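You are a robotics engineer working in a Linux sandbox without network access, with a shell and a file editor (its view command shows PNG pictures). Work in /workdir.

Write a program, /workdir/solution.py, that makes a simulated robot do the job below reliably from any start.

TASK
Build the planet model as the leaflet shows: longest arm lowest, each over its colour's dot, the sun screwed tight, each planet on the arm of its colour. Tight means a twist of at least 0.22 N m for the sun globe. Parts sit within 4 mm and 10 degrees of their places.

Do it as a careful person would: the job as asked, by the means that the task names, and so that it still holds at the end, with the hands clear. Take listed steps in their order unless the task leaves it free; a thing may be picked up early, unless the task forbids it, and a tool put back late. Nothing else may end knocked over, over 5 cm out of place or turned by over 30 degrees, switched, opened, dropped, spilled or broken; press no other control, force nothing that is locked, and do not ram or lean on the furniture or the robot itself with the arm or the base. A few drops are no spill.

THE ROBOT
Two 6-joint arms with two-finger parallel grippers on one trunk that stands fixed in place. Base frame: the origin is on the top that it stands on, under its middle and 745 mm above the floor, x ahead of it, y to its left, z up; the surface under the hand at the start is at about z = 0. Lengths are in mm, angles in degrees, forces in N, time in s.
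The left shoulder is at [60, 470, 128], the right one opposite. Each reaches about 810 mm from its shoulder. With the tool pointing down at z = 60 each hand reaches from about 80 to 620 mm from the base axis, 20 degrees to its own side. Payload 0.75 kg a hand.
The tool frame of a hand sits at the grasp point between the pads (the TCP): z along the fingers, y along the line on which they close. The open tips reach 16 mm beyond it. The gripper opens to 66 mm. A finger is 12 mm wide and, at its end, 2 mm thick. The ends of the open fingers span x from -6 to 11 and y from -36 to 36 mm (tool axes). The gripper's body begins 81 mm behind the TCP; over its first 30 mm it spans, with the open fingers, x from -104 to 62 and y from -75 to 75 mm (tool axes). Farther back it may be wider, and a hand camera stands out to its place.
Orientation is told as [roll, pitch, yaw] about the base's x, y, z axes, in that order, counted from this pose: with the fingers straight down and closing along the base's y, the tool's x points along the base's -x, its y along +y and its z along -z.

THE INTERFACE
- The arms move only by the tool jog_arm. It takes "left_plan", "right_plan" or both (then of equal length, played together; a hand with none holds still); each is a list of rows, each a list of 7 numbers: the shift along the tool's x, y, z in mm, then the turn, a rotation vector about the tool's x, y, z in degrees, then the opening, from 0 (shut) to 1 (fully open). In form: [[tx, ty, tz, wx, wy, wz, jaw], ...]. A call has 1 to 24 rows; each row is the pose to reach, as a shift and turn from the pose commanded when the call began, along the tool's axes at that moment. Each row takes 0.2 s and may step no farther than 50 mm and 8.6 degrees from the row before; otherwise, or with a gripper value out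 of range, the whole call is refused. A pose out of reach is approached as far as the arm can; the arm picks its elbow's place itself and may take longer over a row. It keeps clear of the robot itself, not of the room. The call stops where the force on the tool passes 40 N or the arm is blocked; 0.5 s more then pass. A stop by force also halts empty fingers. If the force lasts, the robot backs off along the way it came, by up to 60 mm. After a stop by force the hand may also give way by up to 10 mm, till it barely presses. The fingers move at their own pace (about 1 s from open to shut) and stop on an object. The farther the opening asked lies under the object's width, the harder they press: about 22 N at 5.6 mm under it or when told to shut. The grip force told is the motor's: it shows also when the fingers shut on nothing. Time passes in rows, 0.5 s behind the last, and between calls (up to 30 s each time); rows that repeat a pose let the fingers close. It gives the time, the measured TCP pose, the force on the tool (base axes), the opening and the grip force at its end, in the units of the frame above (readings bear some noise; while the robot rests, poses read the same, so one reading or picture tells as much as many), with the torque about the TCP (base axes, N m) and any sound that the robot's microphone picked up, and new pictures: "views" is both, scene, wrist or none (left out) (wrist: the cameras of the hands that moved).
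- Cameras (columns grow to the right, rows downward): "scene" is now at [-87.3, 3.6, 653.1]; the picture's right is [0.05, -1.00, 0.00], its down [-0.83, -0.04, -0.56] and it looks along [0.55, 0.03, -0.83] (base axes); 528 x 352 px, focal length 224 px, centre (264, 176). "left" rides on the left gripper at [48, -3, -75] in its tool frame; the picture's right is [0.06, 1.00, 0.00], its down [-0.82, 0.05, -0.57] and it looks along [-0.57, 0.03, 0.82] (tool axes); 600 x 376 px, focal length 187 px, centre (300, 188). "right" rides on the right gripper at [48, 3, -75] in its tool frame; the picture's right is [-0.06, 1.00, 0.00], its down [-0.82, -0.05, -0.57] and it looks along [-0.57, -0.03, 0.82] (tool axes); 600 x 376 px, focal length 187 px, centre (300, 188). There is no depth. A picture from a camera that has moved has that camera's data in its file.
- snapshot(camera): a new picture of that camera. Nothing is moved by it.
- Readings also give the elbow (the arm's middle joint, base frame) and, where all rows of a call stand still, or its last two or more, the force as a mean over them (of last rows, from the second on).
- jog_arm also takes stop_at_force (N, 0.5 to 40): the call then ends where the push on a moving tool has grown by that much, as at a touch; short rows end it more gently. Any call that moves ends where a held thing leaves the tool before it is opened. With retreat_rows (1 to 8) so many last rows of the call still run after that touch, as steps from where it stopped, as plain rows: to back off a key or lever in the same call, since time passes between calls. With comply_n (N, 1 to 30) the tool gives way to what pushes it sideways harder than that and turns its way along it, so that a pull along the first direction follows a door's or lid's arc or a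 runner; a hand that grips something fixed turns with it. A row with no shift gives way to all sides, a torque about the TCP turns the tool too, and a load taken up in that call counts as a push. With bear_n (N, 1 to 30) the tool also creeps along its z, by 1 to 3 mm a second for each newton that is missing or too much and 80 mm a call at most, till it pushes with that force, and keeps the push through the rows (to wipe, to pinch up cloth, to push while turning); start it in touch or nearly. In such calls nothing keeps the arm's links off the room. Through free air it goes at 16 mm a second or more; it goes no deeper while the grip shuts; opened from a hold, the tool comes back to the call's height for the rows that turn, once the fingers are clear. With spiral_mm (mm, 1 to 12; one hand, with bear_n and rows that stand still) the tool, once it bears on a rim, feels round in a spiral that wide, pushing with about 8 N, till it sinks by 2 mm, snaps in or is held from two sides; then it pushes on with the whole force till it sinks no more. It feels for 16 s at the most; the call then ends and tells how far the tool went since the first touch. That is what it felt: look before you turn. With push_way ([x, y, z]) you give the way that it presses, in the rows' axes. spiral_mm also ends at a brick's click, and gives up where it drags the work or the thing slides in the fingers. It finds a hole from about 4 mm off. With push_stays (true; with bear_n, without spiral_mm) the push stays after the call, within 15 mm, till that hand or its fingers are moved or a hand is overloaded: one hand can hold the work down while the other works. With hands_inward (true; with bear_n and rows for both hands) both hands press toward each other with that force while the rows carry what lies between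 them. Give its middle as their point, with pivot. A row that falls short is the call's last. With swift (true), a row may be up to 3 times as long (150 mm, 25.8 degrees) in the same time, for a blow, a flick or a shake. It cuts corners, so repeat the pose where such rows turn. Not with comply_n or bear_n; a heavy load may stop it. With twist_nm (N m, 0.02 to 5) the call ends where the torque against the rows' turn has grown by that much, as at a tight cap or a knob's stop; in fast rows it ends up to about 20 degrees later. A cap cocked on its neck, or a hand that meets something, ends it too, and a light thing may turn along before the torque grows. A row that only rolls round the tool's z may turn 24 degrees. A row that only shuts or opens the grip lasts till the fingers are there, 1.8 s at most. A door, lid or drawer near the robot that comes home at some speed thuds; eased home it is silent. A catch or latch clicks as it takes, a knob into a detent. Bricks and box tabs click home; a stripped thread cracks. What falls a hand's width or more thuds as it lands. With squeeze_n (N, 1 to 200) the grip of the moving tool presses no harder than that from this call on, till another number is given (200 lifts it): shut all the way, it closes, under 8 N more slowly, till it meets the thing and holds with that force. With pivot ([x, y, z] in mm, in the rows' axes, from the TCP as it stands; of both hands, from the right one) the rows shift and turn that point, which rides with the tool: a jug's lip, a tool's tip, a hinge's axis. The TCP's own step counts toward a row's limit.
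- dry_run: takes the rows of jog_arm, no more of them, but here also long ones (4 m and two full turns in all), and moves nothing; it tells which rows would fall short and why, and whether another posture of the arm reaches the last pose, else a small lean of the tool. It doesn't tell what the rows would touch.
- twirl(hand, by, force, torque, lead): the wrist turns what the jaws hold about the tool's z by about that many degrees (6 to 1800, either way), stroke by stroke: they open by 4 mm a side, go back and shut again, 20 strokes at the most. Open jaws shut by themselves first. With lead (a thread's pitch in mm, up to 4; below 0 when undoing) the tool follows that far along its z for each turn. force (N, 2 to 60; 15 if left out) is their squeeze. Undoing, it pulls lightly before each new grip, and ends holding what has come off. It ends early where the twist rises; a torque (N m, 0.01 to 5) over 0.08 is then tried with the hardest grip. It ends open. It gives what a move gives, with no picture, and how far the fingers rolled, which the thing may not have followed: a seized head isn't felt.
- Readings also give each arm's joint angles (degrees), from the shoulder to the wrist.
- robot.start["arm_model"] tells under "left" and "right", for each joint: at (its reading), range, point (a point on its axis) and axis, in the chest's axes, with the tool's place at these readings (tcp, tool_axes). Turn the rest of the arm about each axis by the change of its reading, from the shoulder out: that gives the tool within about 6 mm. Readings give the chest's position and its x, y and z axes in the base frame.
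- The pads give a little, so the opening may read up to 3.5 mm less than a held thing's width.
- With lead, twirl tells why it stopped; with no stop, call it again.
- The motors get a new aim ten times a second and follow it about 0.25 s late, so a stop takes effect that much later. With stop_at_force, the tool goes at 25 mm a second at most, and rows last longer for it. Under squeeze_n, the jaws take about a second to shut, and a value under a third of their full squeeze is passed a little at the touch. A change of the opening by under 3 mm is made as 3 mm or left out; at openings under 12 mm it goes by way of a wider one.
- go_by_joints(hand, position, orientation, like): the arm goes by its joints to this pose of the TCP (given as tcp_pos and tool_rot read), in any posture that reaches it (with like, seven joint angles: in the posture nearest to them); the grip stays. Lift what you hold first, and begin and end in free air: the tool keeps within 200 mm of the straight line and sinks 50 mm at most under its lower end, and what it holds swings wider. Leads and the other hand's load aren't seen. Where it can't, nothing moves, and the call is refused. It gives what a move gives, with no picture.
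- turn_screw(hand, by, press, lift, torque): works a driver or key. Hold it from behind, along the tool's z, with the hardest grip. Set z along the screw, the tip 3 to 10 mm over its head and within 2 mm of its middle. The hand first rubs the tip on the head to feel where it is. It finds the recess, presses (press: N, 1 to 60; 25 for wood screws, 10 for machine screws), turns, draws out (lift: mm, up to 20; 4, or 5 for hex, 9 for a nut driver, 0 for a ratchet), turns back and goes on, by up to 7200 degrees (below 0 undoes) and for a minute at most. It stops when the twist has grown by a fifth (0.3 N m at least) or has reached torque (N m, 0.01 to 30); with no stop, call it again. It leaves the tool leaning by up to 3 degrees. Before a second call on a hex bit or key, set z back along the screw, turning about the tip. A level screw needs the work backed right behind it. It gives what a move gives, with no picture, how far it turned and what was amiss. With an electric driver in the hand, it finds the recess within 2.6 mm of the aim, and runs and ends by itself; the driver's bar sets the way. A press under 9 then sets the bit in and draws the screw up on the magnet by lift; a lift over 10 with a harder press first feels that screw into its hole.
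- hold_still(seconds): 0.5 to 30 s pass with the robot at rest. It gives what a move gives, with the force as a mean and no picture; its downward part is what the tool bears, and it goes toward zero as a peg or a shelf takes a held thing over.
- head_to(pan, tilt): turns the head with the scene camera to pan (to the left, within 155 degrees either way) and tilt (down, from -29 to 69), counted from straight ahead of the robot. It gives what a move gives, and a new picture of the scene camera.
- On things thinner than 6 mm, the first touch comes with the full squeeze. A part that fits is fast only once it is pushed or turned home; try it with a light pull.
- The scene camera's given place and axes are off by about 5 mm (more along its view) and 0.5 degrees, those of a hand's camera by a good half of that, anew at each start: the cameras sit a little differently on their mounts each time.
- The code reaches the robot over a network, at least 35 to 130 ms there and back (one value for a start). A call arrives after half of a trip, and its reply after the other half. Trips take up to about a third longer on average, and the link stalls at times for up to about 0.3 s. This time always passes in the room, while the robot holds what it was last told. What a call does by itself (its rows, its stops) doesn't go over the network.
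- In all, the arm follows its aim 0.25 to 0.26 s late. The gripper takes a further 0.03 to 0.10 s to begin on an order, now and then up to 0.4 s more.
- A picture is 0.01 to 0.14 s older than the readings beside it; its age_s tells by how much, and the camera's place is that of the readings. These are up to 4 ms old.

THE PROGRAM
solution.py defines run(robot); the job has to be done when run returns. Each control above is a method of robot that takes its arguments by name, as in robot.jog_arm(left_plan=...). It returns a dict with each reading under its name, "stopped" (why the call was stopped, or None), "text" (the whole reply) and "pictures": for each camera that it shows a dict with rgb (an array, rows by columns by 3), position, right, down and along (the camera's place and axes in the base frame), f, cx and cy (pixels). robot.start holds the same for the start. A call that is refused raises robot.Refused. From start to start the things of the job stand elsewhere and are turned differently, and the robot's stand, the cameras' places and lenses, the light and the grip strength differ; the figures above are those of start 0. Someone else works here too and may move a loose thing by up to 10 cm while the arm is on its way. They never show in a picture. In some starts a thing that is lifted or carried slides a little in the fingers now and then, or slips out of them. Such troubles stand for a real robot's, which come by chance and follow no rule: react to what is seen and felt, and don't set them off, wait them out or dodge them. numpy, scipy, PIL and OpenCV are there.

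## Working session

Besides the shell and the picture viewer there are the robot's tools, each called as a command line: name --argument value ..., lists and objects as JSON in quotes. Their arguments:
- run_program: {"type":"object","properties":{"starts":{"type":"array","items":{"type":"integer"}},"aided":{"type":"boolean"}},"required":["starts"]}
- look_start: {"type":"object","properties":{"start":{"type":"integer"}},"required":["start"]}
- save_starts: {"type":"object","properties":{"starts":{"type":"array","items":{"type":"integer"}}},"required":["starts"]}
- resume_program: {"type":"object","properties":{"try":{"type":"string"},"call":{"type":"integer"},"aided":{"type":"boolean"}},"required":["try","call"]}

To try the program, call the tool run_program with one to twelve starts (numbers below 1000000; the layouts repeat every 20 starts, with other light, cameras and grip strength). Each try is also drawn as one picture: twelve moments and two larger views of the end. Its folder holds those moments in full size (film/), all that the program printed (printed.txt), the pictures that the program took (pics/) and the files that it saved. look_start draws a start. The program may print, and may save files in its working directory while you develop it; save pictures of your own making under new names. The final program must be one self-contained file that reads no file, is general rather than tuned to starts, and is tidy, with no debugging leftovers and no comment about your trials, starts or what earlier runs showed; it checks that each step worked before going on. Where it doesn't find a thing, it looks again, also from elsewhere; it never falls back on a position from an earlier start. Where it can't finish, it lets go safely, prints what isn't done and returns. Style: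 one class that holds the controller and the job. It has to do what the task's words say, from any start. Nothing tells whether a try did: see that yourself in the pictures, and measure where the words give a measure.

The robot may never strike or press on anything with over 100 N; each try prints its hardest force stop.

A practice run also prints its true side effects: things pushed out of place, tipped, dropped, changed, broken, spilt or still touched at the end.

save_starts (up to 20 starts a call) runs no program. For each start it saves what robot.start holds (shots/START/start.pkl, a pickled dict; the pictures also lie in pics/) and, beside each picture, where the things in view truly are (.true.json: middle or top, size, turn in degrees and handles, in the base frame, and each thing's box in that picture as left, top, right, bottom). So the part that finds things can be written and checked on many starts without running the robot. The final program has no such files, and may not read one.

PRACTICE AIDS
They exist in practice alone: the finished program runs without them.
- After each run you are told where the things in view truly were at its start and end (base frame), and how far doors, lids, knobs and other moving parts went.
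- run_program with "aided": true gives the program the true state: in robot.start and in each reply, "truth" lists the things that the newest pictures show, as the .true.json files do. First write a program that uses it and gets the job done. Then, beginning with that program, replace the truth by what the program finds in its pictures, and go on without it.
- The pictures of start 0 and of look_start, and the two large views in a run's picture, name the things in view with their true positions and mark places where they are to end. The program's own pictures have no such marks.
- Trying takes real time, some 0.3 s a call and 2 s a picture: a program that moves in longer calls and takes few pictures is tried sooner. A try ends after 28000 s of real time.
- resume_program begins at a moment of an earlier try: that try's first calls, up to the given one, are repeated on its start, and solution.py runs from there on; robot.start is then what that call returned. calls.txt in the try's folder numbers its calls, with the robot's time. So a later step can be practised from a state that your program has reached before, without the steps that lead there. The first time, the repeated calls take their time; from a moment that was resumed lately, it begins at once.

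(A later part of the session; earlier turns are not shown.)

```bash
cd /workdir; cat src/30_parts.py
```

```text
    # ------------------------------------------------------------------ finding the parts

    def prepare(self, view):
        """Adds to a hand's picture its colour measures and the mask of what the fingers leave free."""
        if "free" in view:
            return
        light = (cv2.GaussianBlur(view["image"], (0, 0), 0.5) + 6) / np.float32(self.white[view["camera"]] + 6)
        logs = np.log(light)
        view["measures"] = logs.mean(2), logs[..., 0] - logs[..., 1], logs[..., 2] - logs[..., 1]
        # contrasts as the eye sees them, to choose an edge, and in linear light, to place it
        opponents = np.float32([[1, 0.5, 0.2], [-1, 0.5, 0.2], [0, -1, 0.2]])
        linear = cv2.GaussianBlur((view["image"] / np.float32(self.white[view["camera"]])) ** 2, (0, 0), 0.5)
        view["contrasts"] = np.dstack([light @ opponents, linear @ opponents])
        view["tones"], (view["free"], view["plain"]) = {}, np.ones((2, *light.shape[:2]), np.float32)
        for side in (-1, 1):
            for piece in (FINGER[:2], FINGER[1:]):
                corners = [[x, side * (view["width"] / 2 + y), z]
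                           for z, *spans in piece for x in spans[:2] for y in spans[2:]]
                hull = cv2.convexHull(np.float32(self.project(view, apply(view["tool"], corners))))
                cv2.fillConvexPoly(view["free"], np.int32(hull), 0.0)
        for dot in self.dot_places():
            corners = apply(self.base, dot + circle(DOT_RADIUS + 3))
            if apply(inv(view["pose"]), corners)[:, 2].min() > 20:
                cv2.fillConvexPoly(view["plain"], np.int32(self.project(view, corners)), 0.0)
        view["free"] = cv2.erode(view["free"], np.ones((5, 5)), borderValue=0)

    def tone(self, view, material):
        """For each pixel, how well its colour suits a material, from 0 to 1."""
        self.prepare(view)
        if material not in view["tones"]:
            view["tones"][material] = np.float32(self.match_colour(view, material))
        return view["tones"][material]

    def match_colour(self, view, material):
        bright, red, blue = view["measures"]
        strength = np.hypot(red, blue)
        if material in HUES:
            hue, spread, least = HUES[material]
            off = wrap(np.degrees(np.arctan2(blue, red)) - hue) / spread
            lit = soft(bright + (2.5 if material == "brass" else 2.1), 0.2)
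            tone = np.exp(-0.25 * off ** 4 / (1 + 0.25 * off ** 2)) * soft(strength - least, 0.12) * lit
            return cv2.morphologyEx(np.float32(tone), cv2.MORPH_CLOSE, np.ones((5, 5)))
        if material in MARKINGS:
            tone, *markings = (self.tone(view, colour) for colour in MARKINGS[material])
            for marking in markings:
                tone = np.maximum(tone, cv2.dilate(tone, np.ones((9, 9))) * marking)
            return cv2.morphologyEx(tone, cv2.MORPH_CLOSE, np.ones((5, 5)))
        if material == "shaded grey":
            return np.maximum(self.tone(view, "grey"), soft(-1.3 - bright, 0.2) * soft(0.3 - strength, 0.05))
        if material.startswith("dot "):
            tone = self.tone(view, material[4:]) if material[4:] in HUES else soft(0.3 - strength, 0.1)
            return soft(bright + 1.3, 0.2) * tone
        if material == "cup hole":
            return soft(cv2.dilate(bright, np.ones((7, 7))) - bright - 0.5, 0.2)
        if material == "holder hole":
            around = cv2.morphologyEx(bright, cv2.MORPH_CLOSE, cv2.getStructuringElement(cv2.MORPH_ELLIPSE, (9, 9)))
            wooden = soft(around + 1.0, 0.15) * soft(cv2.blur(red - blue, (11, 11)) - 0.2, 0.08)
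            return soft(around - bright - 0.55, 0.15) * wooden
        # white and grey are told from pale wood by being bluer than the wood around them
        paler = blue - 0.35 * bright
        wood = np.float32((abs(paler + 0.16) < 0.13) & (bright > -0.9) & (red > 0.03) & (red < 0.25))
        paler -= (cv2.blur(paler * wood, (41, 41)) - 0.16 * 0.05) / (cv2.blur(wood, (41, 41)) + 0.05)
        neutral = soft(0.19 - strength, 0.04)
        if material == "white":
            return neutral * soft(bright + 0.5, 0.12) * soft(paler - 0.07, 0.03)
        return neutral * soft(-0.3 - bright, 0.1) * soft(bright + 1.6, 0.2) * soft(paler - 0.2, 0.06)

    def probe(self, view, material, points):
        """How well the picture suits a material at these points of the room, and whether it shows them."""
        tone = self.tone(view, material)
        pixels = np.nan_to_num(self.project(view, points))
        column, row = (np.clip(pixels[..., i] + 0.5, 0, tone.shape[1 - i] - 1).astype(int) for i in (0, 1))
        return tone[row, column], view["free"][row, column] * view["plain"][row, column]

    def evidence(self, views, groups):
        """Mean support for each of many guesses; a group is (material, points by guess, weight)."""
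        score = 0.0
        for material, points, weight in groups:
            total = count = 0.0
            for view in views:
                places = points(view) if callable(points) else points
                tone, shown = self.probe(view, material, places)
                shown = shown * np.minimum(260 / norm(places[:, :1] - view["pose"][:3, 3], axis=2), 1.3) ** 3
                total, count = total + (tone * shown).mean(1), count + shown.mean(1)
            score = score + weight * total / (count + 0.12)
        return score

    def ball_evidence(self, views, material, radius, centres, inner=(0.45, 0.78)):
        def rings(shares):
            flat = np.vstack([circle(share * radius, 0, 8) for share in shares])[:, :2]
            return lambda view: centres[:, None] + flat @ across(centres - view["pose"][:3, 3])

        return self.evidence(views, [(material, rings(inner), 1.0), (material, rings([1.15 + 2 / radius]), -1.0)])

    def arm_evidence(self, views, colour, turns, middles):
        """Support for an arm with these turns and these middles of its hub."""
        reach, height = ARMS[colour]
        line = np.linspace([19, 0, 2], [reach - 4, 0, 2], 9)
        cup = [[reach, 0, height - 3], [reach, 0, height - 10]]
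        hub = np.vstack([circle(10.5, HUB_HEIGHT - 1, 7), circle(10.5, 4, 3)])
        beside = np.vstack([line[1::2] + [0, 9, 5], line[1::2] - [0, 9, -5], [[reach + 13, 0, 2]]])
        groups = [(colour, line, 0.45), (colour, cup, 0.2), ("brass", hub, 0.35), (colour, beside, -0.3),
                  ("brass", circle(22, 5, 8)[1:], -0.2)]
        origins, axes = (middles - turns[:, :, 2] * HUB_HEIGHT / 2)[:, None], turns.transpose(0, 2, 1)
        return self.evidence(views, [(material, origins + np.array(points) @ axes, weight)
                                     for material, points, weight in groups])

    def peaks(self, views, material, radius, heights, near, count):
        """The likeliest centres of round things of a material, near a place or on the whole table."""
        (x0, y0), (x1, y1) = ((50, -640), (570, 640)) if near is None else (near[:2] - 25, near[:2] + 25)
        grid = np.stack(np.meshgrid(np.arange(x0, x1, 4.0), np.arange(y0, y1, 4.0), heights), -1).reshape(-1, 3)
        grid[:, 2] += DISC_TOP * self.on_disc(grid)
        sides = circle(0.7 * radius, 0, 2)
        grid = np.vstack([piece[self.evidence(views, [(material, piece[:, None] + sides, 1.0)]) > 0.2]
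                          for piece in np.array_split(grid, len(grid) // 20000 + 1)])
        scores, found = self.ball_evidence(views, material, radius, grid), []
        while len(found) < count and len(grid) and scores.max() > 0.1:
            found.append(grid[scores.argmax()])
            far = norm(grid[:, :2] - found[-1][:2], axis=1) > 1.5 * radius
            grid, scores = grid[far], scores[far]
        return found

    @staticmethod
    def climb(score, start, spread, rounds=5):
        """Improves a guess by random trials that close in on it; returns it with its score."""
        random, best = np.random.default_rng(0), np.array(start, float)
        for index in range(rounds):
            trials = best + random.normal(size=(160, len(best))) * spread * 0.65 ** index
            trials[0] = best
            best = trials[np.argsort(-score(trials))[:6]].mean(0)
        return best, float(score(best[None])[0])

    def search_arm(self, views, colour, near):
        """Rough pose and score of an arm that lies flat, aslant or on its side, or hangs on the post."""
        def score(guesses):
            turns = Rotation.from_euler("ZYX", guesses[:, 3:], degrees=True).as_matrix()
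            aslant = np.minimum(abs(guesses[:, 4]) + abs(guesses[:, 5]), 20)
            return self.arm_evidence(views, colour, turns, guesses[:, :3]) - 0.002 * aslant

        peaks = self.peaks(views, "brass", HUB_RADIUS, [8, 16], near, 14 if near is None else 2)
        lies = [(z, pitch, 0) for z in (6, 13.5) for pitch in (-20, -10, 0, 10, 20)]
        lies += [(z, 0, roll) for z in (14, 22) for roll in (-90, 90)]
        hubs = [(*hub[:2], z + DISC_TOP * self.on_disc(hub), pitch, roll) for z, pitch, roll in lies for hub in peaks]
        if near is None or norm(near[:2] - self.base[:2, 3]) < 25:
            hubs += [(*self.base[:2, 3], z, 0, 0) for z in np.arange(DISC_TOP, POST_TOP, HUB_HEIGHT / 2)[1:]]
        guesses = np.array([[x, y, z, yaw, pitch, roll] for x, y, z, pitch, roll in hubs for yaw in range(0, 360, 3)])
        if not len(guesses):
            return None, 0.0
        scores, results = score(guesses), []
        for _ in range(4):
            guess = guesses[scores.argmax()]
            results.append(self.climb(score, guess, [2, 2, 2.5, 1.5, 3, 4]))
            scores[(norm(guesses[:, :2] - guess[:2], axis=1) < 10) & (abs(wrap(guesses[:, 3] - guess[3])) < 10)
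                   & (guesses[:, 5] == guess[5])] = -1
        best, value = max(results, key=lambda result: result[1])
        turn = Rotation.from_euler("ZYX", best[3:], degrees=True).as_matrix()
        return frame(best[:3], turn) @ frame(-UP * HUB_HEIGHT / 2), value

    def search_ball(self, views, colour, near):
        """Rough centre and score of a globe that lies about, or sits in a holder or in its seat."""
        radius, skin = GLOBES[colour], SKINS.get(colour, colour)
        seat = apply(self.base, self.seat_of(("globe", colour))[:3, 3])
        centres = self.peaks(views, skin, radius, radius + np.array([0, 4, 8, 12, 17, 22]), near, 4)
        if near is None or norm(near[:2] - seat[:2]) < 25:
            centres.append(seat + UP * 2)
        results = [self.climb(lambda trials: self.ball_evidence(views, skin, radius, trials), centre, [2, 2, 2.5])
                   for centre in centres]
        return max(results, key=lambda result: result[1], default=(None, 0.0))

    def search_peg(self, views, colour, centre, expected=UP, floor=-2.0):
        """The axis of a globe, from its peg to its top, and how clearly the peg shows."""
        radius = GLOBES[colour]
        material, length = ("sun", NECK_LENGTH) if colour == "sun" else ("brass", PEG_LENGTH)
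        index = np.arange(3000)
        rise = 1 - (2 * index + 1) / len(index)
        axes = np.vstack([expected, heading(index * 137.508) * np.sqrt(1 - rise ** 2)[:, None] + UP * rise[:, None]])
        axes = axes[centre[2] - axes[:, 2] * (radius + length) > floor]
        points = centre - axes[:, None] * (radius + np.array([2.5, 5, 7.5, length - 2, length + 4]))[:, None]
        score = np.zeros(len(axes))
        for view in views:
            sight = centre - view["pose"][:3, 3]
            depth = (points - centre) @ unit(sight)
            aside = norm(points - centre - depth[..., None] * unit(sight), axis=2) * norm(sight) / (norm(sight) + depth)
            open_view = (aside > radius + 1) | ((depth < 0) & (colour not in ("sun", "yellow", "orange")))
            tone, shown = self.probe(view, material, points)
            weights = np.array([1, 1, 1, 1, -1]) * min(200 / norm(sight), 1.3) ** 2
            score += (open_view * shown * (tone - [0.3, 0.3, 0.3, 0.3, 0])) @ weights
        best = np.argmax(score + 0.6 * axes @ expected)
        return axes[best], score[best]

    def outline(self, view, solids, pose):
        """Points on the visible outline of each solid, with the outward directions in the picture."""
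        eye, hulls, last = apply(inv(pose), view["pose"][:3, 3]), [], None
        for material, corners, radius in solids:
            inner = material in (*RIMS, "cup hole")
            if inner and (norm(eye - corners[0]) > 230 or (eye - corners[0])[2] < 0.5 * norm(eye - corners[0])):
                continue
            if material == "far rim" and last != "rim":
                continue
            if radius:
                share = (radius / norm(corners[0] - eye)) ** 2
                horizon = circle(radius * np.sqrt(abs(1 - share)), 0, 48)[:, :2] @ across(corners[0] - eye)
                corners = corners[0] + (eye - corners[0]) * share + horizon
            if apply(inv(view["pose"]) @ pose, corners)[:, 2].min() < 25:
                continue
            pixels = self.project(view, apply(pose, corners))
            order = cv2.convexHull(np.float32(pixels), returnPoints=False).ravel()
            corners, pixels = corners[np.r_[order, order[0]]], pixels[np.r_[order, order[0]]]
            normals = unit(np.diff(pixels, axis=0))[:, ::-1] * [1, -1]
            run = np.r_[0, np.cumsum(norm(np.diff(pixels, axis=0), axis=1))]
            at = np.interp(np.arange(0.7, run[-1], 1.5), run, np.arange(len(run)))
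            side = at.astype(int)
            points = corners[side] + (corners[side + 1] - corners[side]) * (at - side)[:, None]
            seen, shown = self.project(view, apply(pose, points)), np.ones(len(points), bool)
            outside = [(seen @ outward.T - (places * outward).sum(1)).max(1) for places, outward in hulls]
            if material == "far rim":
                shown = outside[-1] < -2.5
            else:
                shown = np.all([shown] + [distance > 1.2 for distance in outside], 0)
                hulls.append((pixels[:-1], normals))
            last = material
            if material and shown.any():
                yield material, points[shown], normals[side][shown]

    def find_edges(self, view, material, pixels, normals, reach):
        """How far outward from each pixel the material's edge lies, how sure that is, and whether it is in view."""
        steps = np.arange(-reach - 1.5, reach + 1.6, 0.5)
        lines = pixels[:, None] + steps[:, None] * normals[:, None]
        rim = material in RIMS
        tone = self.sample(self.tone(view, "brass" if rim else material), lines)
        colour = self.sample(view["contrasts"], lines)
        change = np.nan_to_num(colour[:, 3:-1] - colour[:, 1:-3])
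        slope, linear = norm(change[..., :3], axis=2), norm(change[..., 3:], axis=2)
        fall = np.nan_to_num(np.maximum(tone[:, :-6], tone[:, 6:]) if rim else tone[:, :-6] - tone[:, 6:])
        peak = (slope[:, 1:-1] >= slope[:, :-2]) & (slope[:, 1:-1] >= slope[:, 2:])
        faint = np.clip(np.nan_to_num(colour[..., 2]).mean(1, keepdims=True) / 3, 0.025, 0.06)
        sure = peak * np.minimum(slope[:, 1:-1] / faint, 1) * np.clip(fall / 0.35, 0, 1)
        best = (sure * np.sqrt(slope[:, 1:-1]) * np.exp(-0.5 * (steps[3:-3] / reach) ** 2)).argmax(1)
        every = np.arange(len(pixels))
        before, here, after = (linear[every, best + i] for i in range(3))
        top = np.clip(best + (after > here) - (before > here), 0, len(steps) - 7)
        before, here, after = (linear[every, top + i] for i in range(3))
        offsets = steps[3:-3][top] + np.clip(0.25 * (before - after) / (before - 2 * here + after - 1e-9), -0.35, 0.35)
        shown = self.sample(view["free"], pixels) > 0.9
        return offsets, sure[every, best] * shown, shown

    def fit(self, views, solids, pose, spread, reaches=(3.0, 2.0, 1.5, 1.5), axes=None):
        """Fits a part's outline to the edges in the pictures; returns its pose and the share of the outline found.

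        `spread` is how far it may shift along and turn about its own axes, or those of the pose `axes`.
        """
        turn = np.kron(np.eye(2), np.eye(3) if axes is None else pose[:3, :3].T @ axes[:3, :3])
        six, stiff, support = np.zeros(6), turn @ np.diag(1 / np.array(spread, float) ** 2) @ turn.T, 0.0
        for reach in reaches:
            rows = []
            for view in views:
                for material, points, normals in self.outline(view, solids, pose @ nudge(six)):
                    pixels = self.project(view, apply(pose @ nudge(six), points))
                    moved = [self.project(view, apply(pose @ nudge(six + step), points)) for step in np.eye(6) * 0.05]
                    slopes = ((moved - pixels) * normals).sum(2).T / 0.05
                    offsets, sure, shown = self.find_edges(view, material, pixels, normals, reach)
                    rows.append(np.c_[slopes, offsets, sure * min(1, 6 / np.sqrt(shown.sum() + 1)), sure, shown])
            if not rows:
                break
            rows, step = np.vstack(rows), np.zeros(6)
            slopes, offsets, weights, sure, shown = rows[:, :6], *rows[:, 6:].T
            for _ in range(6):
                trust = weights / (1 + ((offsets - slopes @ step) / (0.25 * reach)) ** 2) / 0.7 ** 2
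                step = np.linalg.solve((slopes.T * trust) @ slopes + stiff, (slopes.T * trust) @ offsets - stiff @ six)
            six += step
            support = ((abs(offsets - slopes @ step) < 1) & (sure > 0.3)).sum() / (shown.sum() + 10)
        return pose @ nudge(six), support

    def fit_arm(self, views, part, guess):
        """Fits a loose arm; where the outline suits badly, also as it would lie tipped on an edge."""
        middle, spread = frame(UP * HUB_HEIGHT / 2), [3, 3, 3, 5, 5, 3]
        best = self.fit(views, solids_of(part), guess, spread)
        for roll, pitch in ((0, 0), (15, 0), (-15, 0), (0, 8), (0, -8), (32, 0), (-32, 0), (0, 18), (0, -18)):
            if best[1] < 0.74:
                tipped = best[0] @ middle @ frame(turn=[roll, pitch, 0]) @ inv(middle)
                best = max(best, self.fit(views, solids_of(part), tipped, spread), key=lambda fit: fit[1])
        return best

    def fit_globe(self, views, part, centre):
        """Fits a loose globe, upright or lying; where the ringed one suits badly, also in every way it could lie."""
        colour, solids = part[1], solids_of(part)
        best = self.fit(views, solids[:-1], frame(centre), [3, 3, 3, *FIXED])
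        centre = best[0][:3, 3]
        ground = DISC_TOP if self.on_disc(centre) else BOARD_TOP * soft(-self.off_board(centre), 6)
        axis, clear = self.search_peg(views, colour, centre, UP, min(ground, centre[2] - GLOBES[colour]) - 4)
        self.note("peg", colour, axis, clear, centre[2] - GLOBES[colour], ground)
        # a ball that is clear of the ground stands on its peg, unless the peg shows plainly elsewhere
        if axis[2] < 0.87 and clear > np.interp(centre[2] - GLOBES[colour] - ground, [3, 11], [-1, 6]):
            best = self.fit(views, solids, pointed(best[0], axis), [2, 2, 2, 6, 6, 0.01])
        if colour == "yellow" and best[1] < 0.65:
            lies = [self.fit(views, solids, frame(centre, heading(way) * 46), [2, 2, 2, 12, 12, 0.01])
                    for way in range(0, 360, 40)]
            best = max(best, *lies, key=lambda fit: fit[1] + 0.15 * (fit is best))
        return best

    def locate(self, part, views, near=None):
        """Pose of a loose part in these pictures, near a place or anywhere on the table; None if it doesn't show."""
        search, fit = (self.search_arm, self.fit_arm) if part[0] == "arm" else (self.search_ball, self.fit_globe)
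        guess, score = search(views, part[1], near)
        if score < 0.45:
            return None
        pose, support = fit(views, part, guess)
        self.note("located", part, score, support, pose[:3, 3], tilt(pose))
        return pose if support > 0.3 else None

    def on_disc(self, points):
        return norm(points[..., :2] - self.base[:2, 3], axis=-1) < DISC_RADIUS

    def find_arm_board(self):
        """Pose of the arms' board, by the arms that still lie in their places on it; or None."""
        poses = [self.loose["arm", colour] @ inv(frame([x, y, BOARD_TOP], [0, 0, 180 * (x > 0)]))
                 for colour, (x, y) in SLOTS.items() if ("arm", colour) in self.loose]
        groups = [[other for other in poses if norm(other[:2, 3] - pose[:2, 3]) < 10] for pose in poses]
        agreeing = max(groups, key=len, default=[])
        if len(agreeing) < 3:
            return None
        mean = np.mean(agreeing, 0)
        return frame(mean[:3, 3] * [1, 1, 0], [0, 0, azimuth(mean[:3, 0])])

    def find_globe_board(self, views):
        """Pose of the globes' board, by the dark holes of its empty holders and the globes in the others; or None."""
        def score(trials):
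            return self.ball_evidence(views, "holder hole", 3.3, trials, (0.1, 0.4))

        peaks = self.peaks(views, "holder hole", 3.3, [HOLDER_TOP], None, 14)
        holes = [self.climb(score, place, [2, 2, 1.5]) for place in peaks]
        places = [place for place, value in holes if value > 0.4 and abs(place[2] - HOLDER_TOP) < 5]
        places += [pose[:3, 3] for part, pose in self.loose.items() if self.in_holder(part, pose)]
        places, best = np.reshape(places, (-1, 3)) * [1, 1, 0], (2.5, None)
        for yaw in range(-90, 90):
            for middle in (places[:, None] - HOLDERS @ rot([0, 0, yaw]).T * [1, 1, 0]).reshape(-1, 3):
                pose = frame(middle, [0, 0, yaw])
                misses = norm(apply(pose, HOLDERS)[:, None, :2] - places[:, :2], axis=2).min(1)
                best = max(best, (np.exp(-(misses / 6) ** 2).sum() - 0.002 * abs(yaw), pose), key=lambda pair: pair[0])
        return best[1]
```

```bash
cd /workdir; cat src/40_plan.py
```

```text
    # ------------------------------------------------------------------ room to move

    def carries(self, part):
        return any(part == held for held, _ in self.held.values())

    def obstacles(self, *skipped):
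        """The parts, the globes' holders and the robot's mast and shoulders as spheres (x, y, z, radius)."""
        poses = {**self.loose, **{part: self.base @ pose for part, pose in self.mounted.items()}, BASE: self.base}
        spheres = [placed(part, pose) for part, pose in poses.items() if not self.carries(part) and part not in skipped]
        holders = apply(self.boards["globe"], HOLDERS) if "globe" in self.boards else []
        spheres += [[x, y, z, 7.5] for x, y, _ in holders for z in (11, 16)]
        spheres += [[0, 0, z, 55] for z in range(0, 600, 40)]
        spheres += [[x, y, z, 40] for x, y, _ in SHOULDER.values() for z in (40, 90)]
        return np.vstack(spheres)

    def off_board(self, points):
        """How far points lie beside the nearest board; below 0 over it."""
        distance = np.full(points.shape[:-1], np.inf)
        for board in self.boards.values():
            beyond = abs(apply(inv(board), points)[..., :2]) - BOARD
            distance = np.minimum(distance, norm(np.maximum(beyond, 0), axis=-1) + np.minimum(beyond.max(-1), 0))
        return distance

    def floor(self, points, level):
        """Height of the ground: a given level, a board, the disc, the robot's foot plates or the leaning leaflet."""
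        plates = np.hypot(points[:, 0] - SHOULDER["left"][0], abs(points[:, 1]) - SHOULDER["left"][1]) < 98
        disc = self.on_disc(points) & (not self.carries(BASE))
        steps = np.select([disc, plates, self.off_board(points) < 2.5], [DISC_TOP, 12.0, BOARD_TOP - 2], level)
        return np.maximum.reduce([np.full(len(points), level), steps, np.minimum(1.5 * (points[:, 0] - 526), 270)])

    @staticmethod
    def gripper_boxes(opening):
        boxes = GRIPPER.copy()
        boxes[:5, :, 1] += opening / 2
        return boxes

    def gripper_corners(self, tool, opening):
        """Corners of the fingers and of the gripper's body."""
        half = self.gripper_boxes(opening)[:, list(np.ndindex(2, 2, 2)), [0, 1, 2]]
        corners = apply(tool, np.stack([half, half * [1, -1, 1]], 1))
        return corners[:5].reshape(-1, 3), corners[5:].reshape(-1, 3)

    def gripper_room(self, tool, opening, obstacles, ground=BOARD_TOP):
        """Smallest gap between the gripper and the room; the gripper's body is counted 5 mm larger than it is."""
        boxes, (fingers, body) = self.gripper_boxes(opening), self.gripper_corners(tool, opening)
        local = (obstacles[:, None, :3] - tool[:3, 3]) @ tool[:3, :3]
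        local[..., 1] = abs(local[..., 1])
        gaps = norm(np.maximum(np.maximum(boxes[:, 0] - local, local - boxes[:, 1]), 0), axis=2) - obstacles[:, 3:]
        return min(gaps[:, :5].min(), gaps[:, 5:].min() - 5, (body[:, 2] - self.floor(body, BOARD_TOP + 5)).min() - 5,
                   (fingers[:, 2] - self.floor(fingers, ground)).min())

    @staticmethod
    def gap(spheres, obstacles):
        return (norm(spheres[:, None, :3] - obstacles[:, :3], axis=2) - spheres[:, 3:] - obstacles[:, 3]).min()

    def room(self, hand, tool, obstacles):
        """Smallest gap between a hand, with what it carries, and the room."""
        room = self.gripper_room(tool, self.opening(hand), obstacles, HOLDER_TOP)
        if hand not in self.held:
            return room
        spheres = placed(self.held[hand][0], tool @ self.held[hand][1])
        body = np.array([[*SHOULDER[hand][:2], z, 75] for z in range(40, 400, 50)])
        heights = spheres[:, 2] - spheres[:, 3] - self.floor(spheres[:, :3], HOLDER_TOP)
        return min(room, self.gap(spheres, np.vstack([obstacles, body])), heights.min())

    def permitted(self, hand, tool, opening):
        """Whether a pose is in reach and, close to the robot's own body, whether the robot would go there."""
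        angles = self.posture(hand, tool)
        if angles is None or min(norm(tool[:2, 3] - SHOULDER[hand][:2]), norm(tool[:2, 3])) > NEAR_BODY:
            return angles is not None
        start, end = self.exit_from(hand, self.command[hand], 250), self.exit_from(hand, angles, 190)
        low, high = self.dead_band(hand, angles) + [[-0.3], [0.3]]
        leads = [low, high, np.where(np.arange(6) == 1, low, high), np.where(np.arange(6) == 2, high, low)]
        way = start[1:] + list(np.linspace(start[-1], end[-1], 6)[1:]) + [end[1]] + [angles + lead for lead in leads]
        origin = inv(self.forward(hand, self.command[hand]))
        plan, turn = [], np.zeros(3)
        for step in (origin @ self.forward(hand, each) for each in way):
            ways_round = np.array([rotvec(step), rotvec(step) - 360 * unit(rotvec(step))])
            turn = ways_round[norm(ways_round - turn, axis=1).argmin()]
            plan.append([*map(float, step[:3, 3]), *map(float, turn), opening / 66])
        short = re.search(r"fall short: row ([^(]*)", self.robot.dry_run(**{hand + "_plan": plan})["text"])
        return short is None or max(map(int, re.findall(r"\d+", short[1]))) < len(plan) - len(leads)

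    @staticmethod
    def strain(hand, tool):
        """A cost for poses at which the arm is nearly straight, where it is least exact."""
        return 0.2 * max(0.0, norm(tool[:3, 3] - 200 * tool[:3, 2] - SHOULDER[hand]) - 530)

    @staticmethod
    def roll_of(hand, tool):
        """Roughly how far the wrist is rolled from its middle."""
        return abs(wrap(azimuth(-tool[:3, 0] + tool[:3, 2] * tool[2, 0]) - azimuth(tool[:3, 3] - SHOULDER[hand])))

    # ------------------------------------------------------------------ planning grips

    @staticmethod
    def ground_under(part, pose):
        return DISC_TOP if part == BASE else float(np.clip(lowest(part, pose), -3, DISC_TOP))

    @staticmethod
    def in_holder(part, pose):
        return part[0] == "globe" and abs(pose[2, 3] - GLOBES[part[1]] - HOLDER_TOP) < 3.5 and tilt(pose) < 20

    def grips(self, part, pose):
        """Ways to take a part: (cost, tool pose, width of what is gripped, whether it can be mounted from there)."""
        if part == BASE:
            return self.base_grips(pose)
        return (self.arm_grips if part[0] == "arm" else self.globe_grips)(part[1], pose)

    def base_grips(self, pose):
        """The base is taken by the free part of its post or by the sun."""
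        top = DISC_TOP + HUB_HEIGHT * sum(other[0] == "arm" for other in self.mounted)
        height, width = ((self.mounted[SUN][2, 3] - 9, 2 * GLOBES["sun"]) if SUN in self.mounted
                         else (max(top + 2.5, 70), 12 if top < 95 else 8))
        for way, lean in product(range(30, 360, 60), (0, -15, 15, 30, 45)):
            yield 0.1 * abs(lean), backed(pose @ frame(UP * height, tool_turn(way, lean)), 16), width, True

    @staticmethod
    def arm_grips(colour, pose):
        """An arm is mounted from a grip on its hub; by its cup it can only be laid down elsewhere."""
        reach, height = ARMS[colour]
        for way, lean in product((-30, 30, -150, 150), (0, -10, 10, -20, 20)):
            tips = pose @ frame(UP * ((5.0 if colour == "purple" else 2.8) + abs(lean) / 12), tool_turn(way, lean))
            yield 0.3 * abs(lean) + 0.04 * abs(way), backed(tips, 16), HUB_FLATS, True
        for way, lean, inset in product(range(-150, 181, 30), range(-90, 91, 15), (11.5, 14)):
            tool = pose @ frame([reach, 0, height - 7], tool_turn(way, lean)) @ frame([-PAD_MIDDLE, 0, -inset])
            yield 0.05 * abs(lean) + 0.02 * abs(abs(way) - 90) + 3 * inset, tool, 2 * CUP_RADIUS, False

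    def globe_grips(self, colour, pose):
        """A globe is taken across its middle; the ringed one, if there is room for it, by its ring's edge."""
        radius, start = GLOBES[colour], azimuth(pose[:3, 2]) if tilt(pose) > 1 else 0
        ring, beyond = RING_RADIUS * (colour == "yellow"), min(0.45 * radius + 1, 9)
        for way, lean in product(range(0, 360, 15), range(-36, 49, 6)):
            tool = frame(pose[:3, 3], tool_turn(start + way, lean)) @ frame([-PAD_MIDDLE, 0, beyond - 16])
            axis, leaning = pose[:3, 2] @ tool[:3, :3], 10 * (1 + tool[2, 2])
            width = 2 * max(radius, ring * norm(axis[::2]))
            if ring and abs(axis[1]) > 0.15:
                yield 50 - 25 * abs(axis[1]) + leaning, tool, width, False
            elif abs(axis[1]) < 0.75:
                direct = self.foot_shows(colour, axis, 2.0)
                cost = 0.25 * abs(slant_of(axis) - 0.55 * least_slant(colour) - 16) if direct else leaning
                yield cost + 20 * abs(axis[1]), tool, width, direct

    @staticmethod
    def foot_shows(colour, axis, margin=0.0):
        """Whether the hand's camera has a good view of a held globe's foot, for its axis in the tool's frame."""
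        least, most = least_slant(colour) - 4 + 2 * margin, 58 - 4 * margin
        return abs(axis[1]) < 0.35 - 0.04 * margin and least < slant_of(axis) < most

    def picks(self, hand, part, direct):
        """Grips that the hand can take now, the best first: (tool pose, width, opening).

        With `direct`, only those from which the part can be mounted.
        """
        pose = self.base if part == BASE else self.loose[part]
        obstacles, ground, options = self.obstacles(part), self.ground_under(part, pose), []
        own = placed(part, pose)
        for cost, tool, width, mountable in self.grips(part, pose):
            if (direct and not mountable) or tool[2, 2] > -0.6:
                continue
            cost += 0.02 * self.roll_of(hand, tool) + self.strain(hand, tool) + sum(
                12 for other, failed in self.failed_grips if other == part and norm(rotvec(inv(failed) @ tool)) < 25)
            openings = []
            for spare in (16, 10, 6):
                opening = min(width + spare, 66)
                if (self.gripper_room(tool, opening, own, -50) > -0.5
                        and self.gripper_room(tool, opening, obstacles, ground - 1) > 1.5):
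                    room = min(self.gripper_room(backed(tool, back), opening, obstacles, -50) for back in (0, 22, 45))
                    openings += [(cost + 0.4 * (16 - spare) + max(0, 10 - room), opening)] * int(room > 1.5)
                    if room > 10:
                        break
            if openings:
                options.append((*min(openings), tool, width))
        for _, opening, tool, width in sorted(options, key=lambda option: option[0]):
            if self.posture(hand, backed(tool, 45)) is not None and self.permitted(hand, tool, opening):
                yield tool, width, opening

    def seat_of(self, part):
        """Where a part belongs, in the base's frame."""
        kind, colour = part
        if kind == "arm":
            return frame(UP * (DISC_TOP + HUB_HEIGHT * list(ARMS).index(colour)), [0, 0, DOTS[colour][0]])
        if part == SUN:
            return frame(UP * (DISC_TOP + HUB_HEIGHT * len(ARMS) + NECK_LENGTH + GLOBES["sun"]))
        reach, height = ARMS[colour]
        return frame(apply(self.seat_of(("arm", colour)), [reach, 0, height]) + UP * GLOBES[colour])

    def in_seat(self, part, pose):
        """Whether a part at this pose is in its place; the sun may still stand high on its thread."""
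        offset = inv(self.base @ self.seat_of(part)) @ pose
        turn = norm(rotvec(offset)) if part[0] == "arm" else tilt(offset)
        return norm(offset[:2, 3]) < 5 and -4 < offset[2, 3] < (12 if part == SUN else 4) and turn < 8

    def mounting(self, hand, part, grip, width):
        """The best pose of a part in its seat, for a part that is held like this; None if there is none."""
        seat, obstacles, options = self.base @ self.seat_of(part), self.obstacles(part), []
        rise = POST_TOP + 12 - seat[2, 3] if part[0] == "arm" else 32
        for yaw in [0] if part[0] == "arm" else range(0, 360, 10):
            pose = seat @ frame(turn=[0, 0, yaw])
            tool = pose @ inv(grip)
            room = min(self.gripper_room(way, min(width + 8, 66), obstacles, DISC_TOP)
                       for way in (tool, backed(tool, 25), raised(tool, rise)))
            if room > 3 or part[0] == "arm":
                cost = 0.04 * self.roll_of(hand, tool) + self.strain(hand, tool) + max(0, 15 - room)
                options.append((cost, pose, tool))
        for _, pose, tool in sorted(options, key=lambda option: option[0]):
            if self.posture(hand, raised(tool, rise), 4.0) is not None and self.permitted(hand, tool, width):
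                return pose
        return None

    def lays(self, part, grip, width, useful):
        """Ways to turn a held part for laying it down: (cost, its pose just above the origin).

        If the lay is to be useful, an arm must be upright enough to fall onto its underside.
        """
        options = []
        for lean in range(-55, 66, 5) if part[0] == "arm" else range(-35, 46, 5):
            pose = frame(turn=tool_turn(0, lean) @ grip[:3, :3])
            pose = raised(pose, 4 - lowest(part, pose))
            fingers, body = self.gripper_corners(pose @ inv(grip), min(width + 12, 66))
            topples = part[0] == "arm" and tilt(pose) > 42 - 0.15 * ARMS[part[1]][1]
            if fingers[:, 2].min() > 2 and body[:, 2].min() > BOARD_TOP + 10 and not (useful and topples):
                cost = 0.5 * min(tilt(pose), 45) if part[0] == "arm" else 0.1 * abs(tilt(pose) - 65)
                options.append((cost + 0.03 * abs(lean), pose))
        return [(cost, frame(turn=[0, 0, way]) @ pose)
                for cost, pose in sorted(options, key=lambda option: option[0])[:14:2] for way in range(0, 360, 20)]

    def free_map(self, obstacles):
        """A function that tells how far points on the table are from other things and from the table's ends."""
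        cells = np.moveaxis(np.mgrid[0:600:3, -660:660:3, 0:1], 0, -1)[:, :, 0].astype(float)
        table = (abs(cells[..., 0] - 290) < 230) & ((abs(cells[..., 1]) < 485) | (self.off_board(cells) < 0))
        free = np.uint8(table & ~self.on_disc(cells))
        for x, y, _, radius in obstacles:
            cv2.circle(free, (round((y + 660) / 3), round(x / 3)), round(radius / 3), 0, -1)
        distances = 3 * cv2.distanceTransform(free, cv2.DIST_L2, 5)
        return lambda at: ndimage.map_coordinates(distances, [at[..., 0] / 3, (at[..., 1] + 660) / 3], order=0)

    def resting(self, hand, part, grip, width, useful=True):
        """A free place to put down a part that is held like this, if `useful` where it can be taken well; or None."""
        obstacles, options = self.obstacles(part), []
        free = self.free_map(obstacles)
        spots = np.mgrid[90:490:16, -560:561:16, 0:1].reshape(3, -1).T.astype(float)
        handy = abs(norm(spots[:, :2] - SHOULDER[hand][:2], axis=1) - 340) < 135
        spots = spots[handy & (abs(self.off_board(spots)) > 30) & (free(spots) > 25)]
        outward, blocks = spots - SHOULDER[hand] * [1, 1, 0], spots[:, :2] // 90 @ [100, 1]
        for cost, pose in self.lays(part, grip, width, useful):
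            spheres = placed(part, pose)
            points = spots[:, None] + spheres[:, :3]
            gaps, astride = (free(points) - spheres[:, 3]).min(1), np.ptp(np.sign(self.off_board(points)), axis=1) > 0
            way = azimuth(pose[:3, 0 if part[0] == "arm" else 2])
            costs = (cost + 0.3 * np.maximum(0, 50 - gaps) + 6 * astride
                     + 0.05 * np.maximum(0, 270 - norm(outward, axis=1))
                     + 0.05 * np.maximum(0, abs(wrap(way - azimuth(outward.T))) - 50))
            order = np.array([index for index in np.argsort(costs) if gaps[index] > 10], int)
            for index in order[np.unique(blocks[order], return_index=True)[1]]:
                turn = tool_turn(azimuth(outward[index]), 0) if part[0] == "arm" else tool_turn(way, -33)
                laid = frame(spots[index]) @ pose
                retake = frame(spots[index] + UP * 20, turn)
                options.append((costs[index] + 0.03 * self.roll_of(hand, laid @ inv(grip)), laid, retake))
        for _, pose, retake in sorted(options, key=lambda option: option[0]):
            tool = pose @ inv(grip)
            needed = [raised(tool, 45)] + [retake, backed(retake, 45)] * useful
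            if (all(self.posture(hand, each) is not None for each in needed)
                    and self.gripper_room(tool, min(width + 12, 66), obstacles, 2) > 0
                    and (not useful or self.gripper_room(retake, 66, obstacles, -50) > 5)
                    and self.permitted(hand, tool, width)):
                return pose
        return None

    def plan_pick(self, hand, part, direct):
        """A grip from which the part can be mounted (direct) or at least be put down in a better way; or None."""
        tried = []
        for tool, width, opening in self.picks(hand, part, direct):
            grip = inv(tool) @ self.loose[part]
            likeness = grip[:3, :3] if part[0] == "arm" else grip[:3, 2]
            if any(abs(likeness - other).max() < 0.02 for other in tried):
                continue
            if (self.mounting if direct else self.resting)(hand, part, grip, width) is not None:
                return tool, width, opening
            tried.append(likeness)
            if len(tried) > 12:
                break
        return None

    def overreach(self, base):
        """By how much each job that is left would exceed the hands' easy reach, with the base at this pose."""
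        left, right = (norm(base[:2, 3] - shoulder[:2]) for shoulder in SHOULDER.values())
        arms_left = ("arm", "grey") not in self.mounted
        excess = [210 - base[0, 3], (left - 510) * arms_left, (right - 500) * (not self.tight)]
        for part in set(PLANETS) - set(self.mounted):
            angle, (reach, _) = azimuth(base[:3, 0]) + DOTS[part[1]][0], ARMS[part[1]]
            cup = base[:3, 3] + heading(angle) * reach
            wrists = cup + heading(angle + np.linspace(-1, 1, 11) * APPROACH.get(part[1], 150)) * 85 + UP * 335
            far, near = norm(wrists - SHOULDER["right"], axis=1) - 555, 170 - norm(wrists[:, :2], axis=1)
            excess.append(max(np.maximum(far, near).min(), 145 - norm(cup[:2])))
        return np.maximum(excess, 0)

    def good_stands(self):
        """Poses for the base at which the hands can work on it, the best first."""
        lying = {part: placed(part, pose) for part, pose in self.loose.items() if not self.carries(part)}
        loose = np.vstack([*lying.values(), [0, 0, 0, 45]])
        globes = np.vstack([spheres for part, spheres in lying.items() if part[0] == "globe"] + [[0, 0, 0, 55]])
        arms = np.array([heading(DOTS[colour][0]) * ARMS[colour][0] * share for colour in ARMS for share in (0.7, 1)])
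        options = []
        for x, y, turn in np.mgrid[200:301:10, -40:41:8, -170:181:10].reshape(3, -1).T:
            pose = frame([x, y, 0], [0, 0, azimuth(self.base[:3, 0]) + turn])
            nearest = (norm(loose[:, :2] - [x, y], axis=1) - loose[:, 3]).min()
            rim = min(nearest, self.off_board(pose[:3, 3]) + 4) - DISC_RADIUS
            beside = (norm(apply(pose, arms)[:, None, :2] - globes[:, :2], axis=2) - globes[:, 3]).min()
            cost = (1.5 * self.overreach(pose).sum() + 0.5 * max(0, 30 - rim) + 20 * max(0, 10 - rim)
                    + 0.4 * max(0, 70 - beside) + max(0, 25 - beside) + 0.01 * abs(turn) * (1 + 3 * len(self.mounted)))
            options.append((cost, pose))
        return [pose for _, pose in sorted(options, key=lambda option: option[0])[:80]]
```

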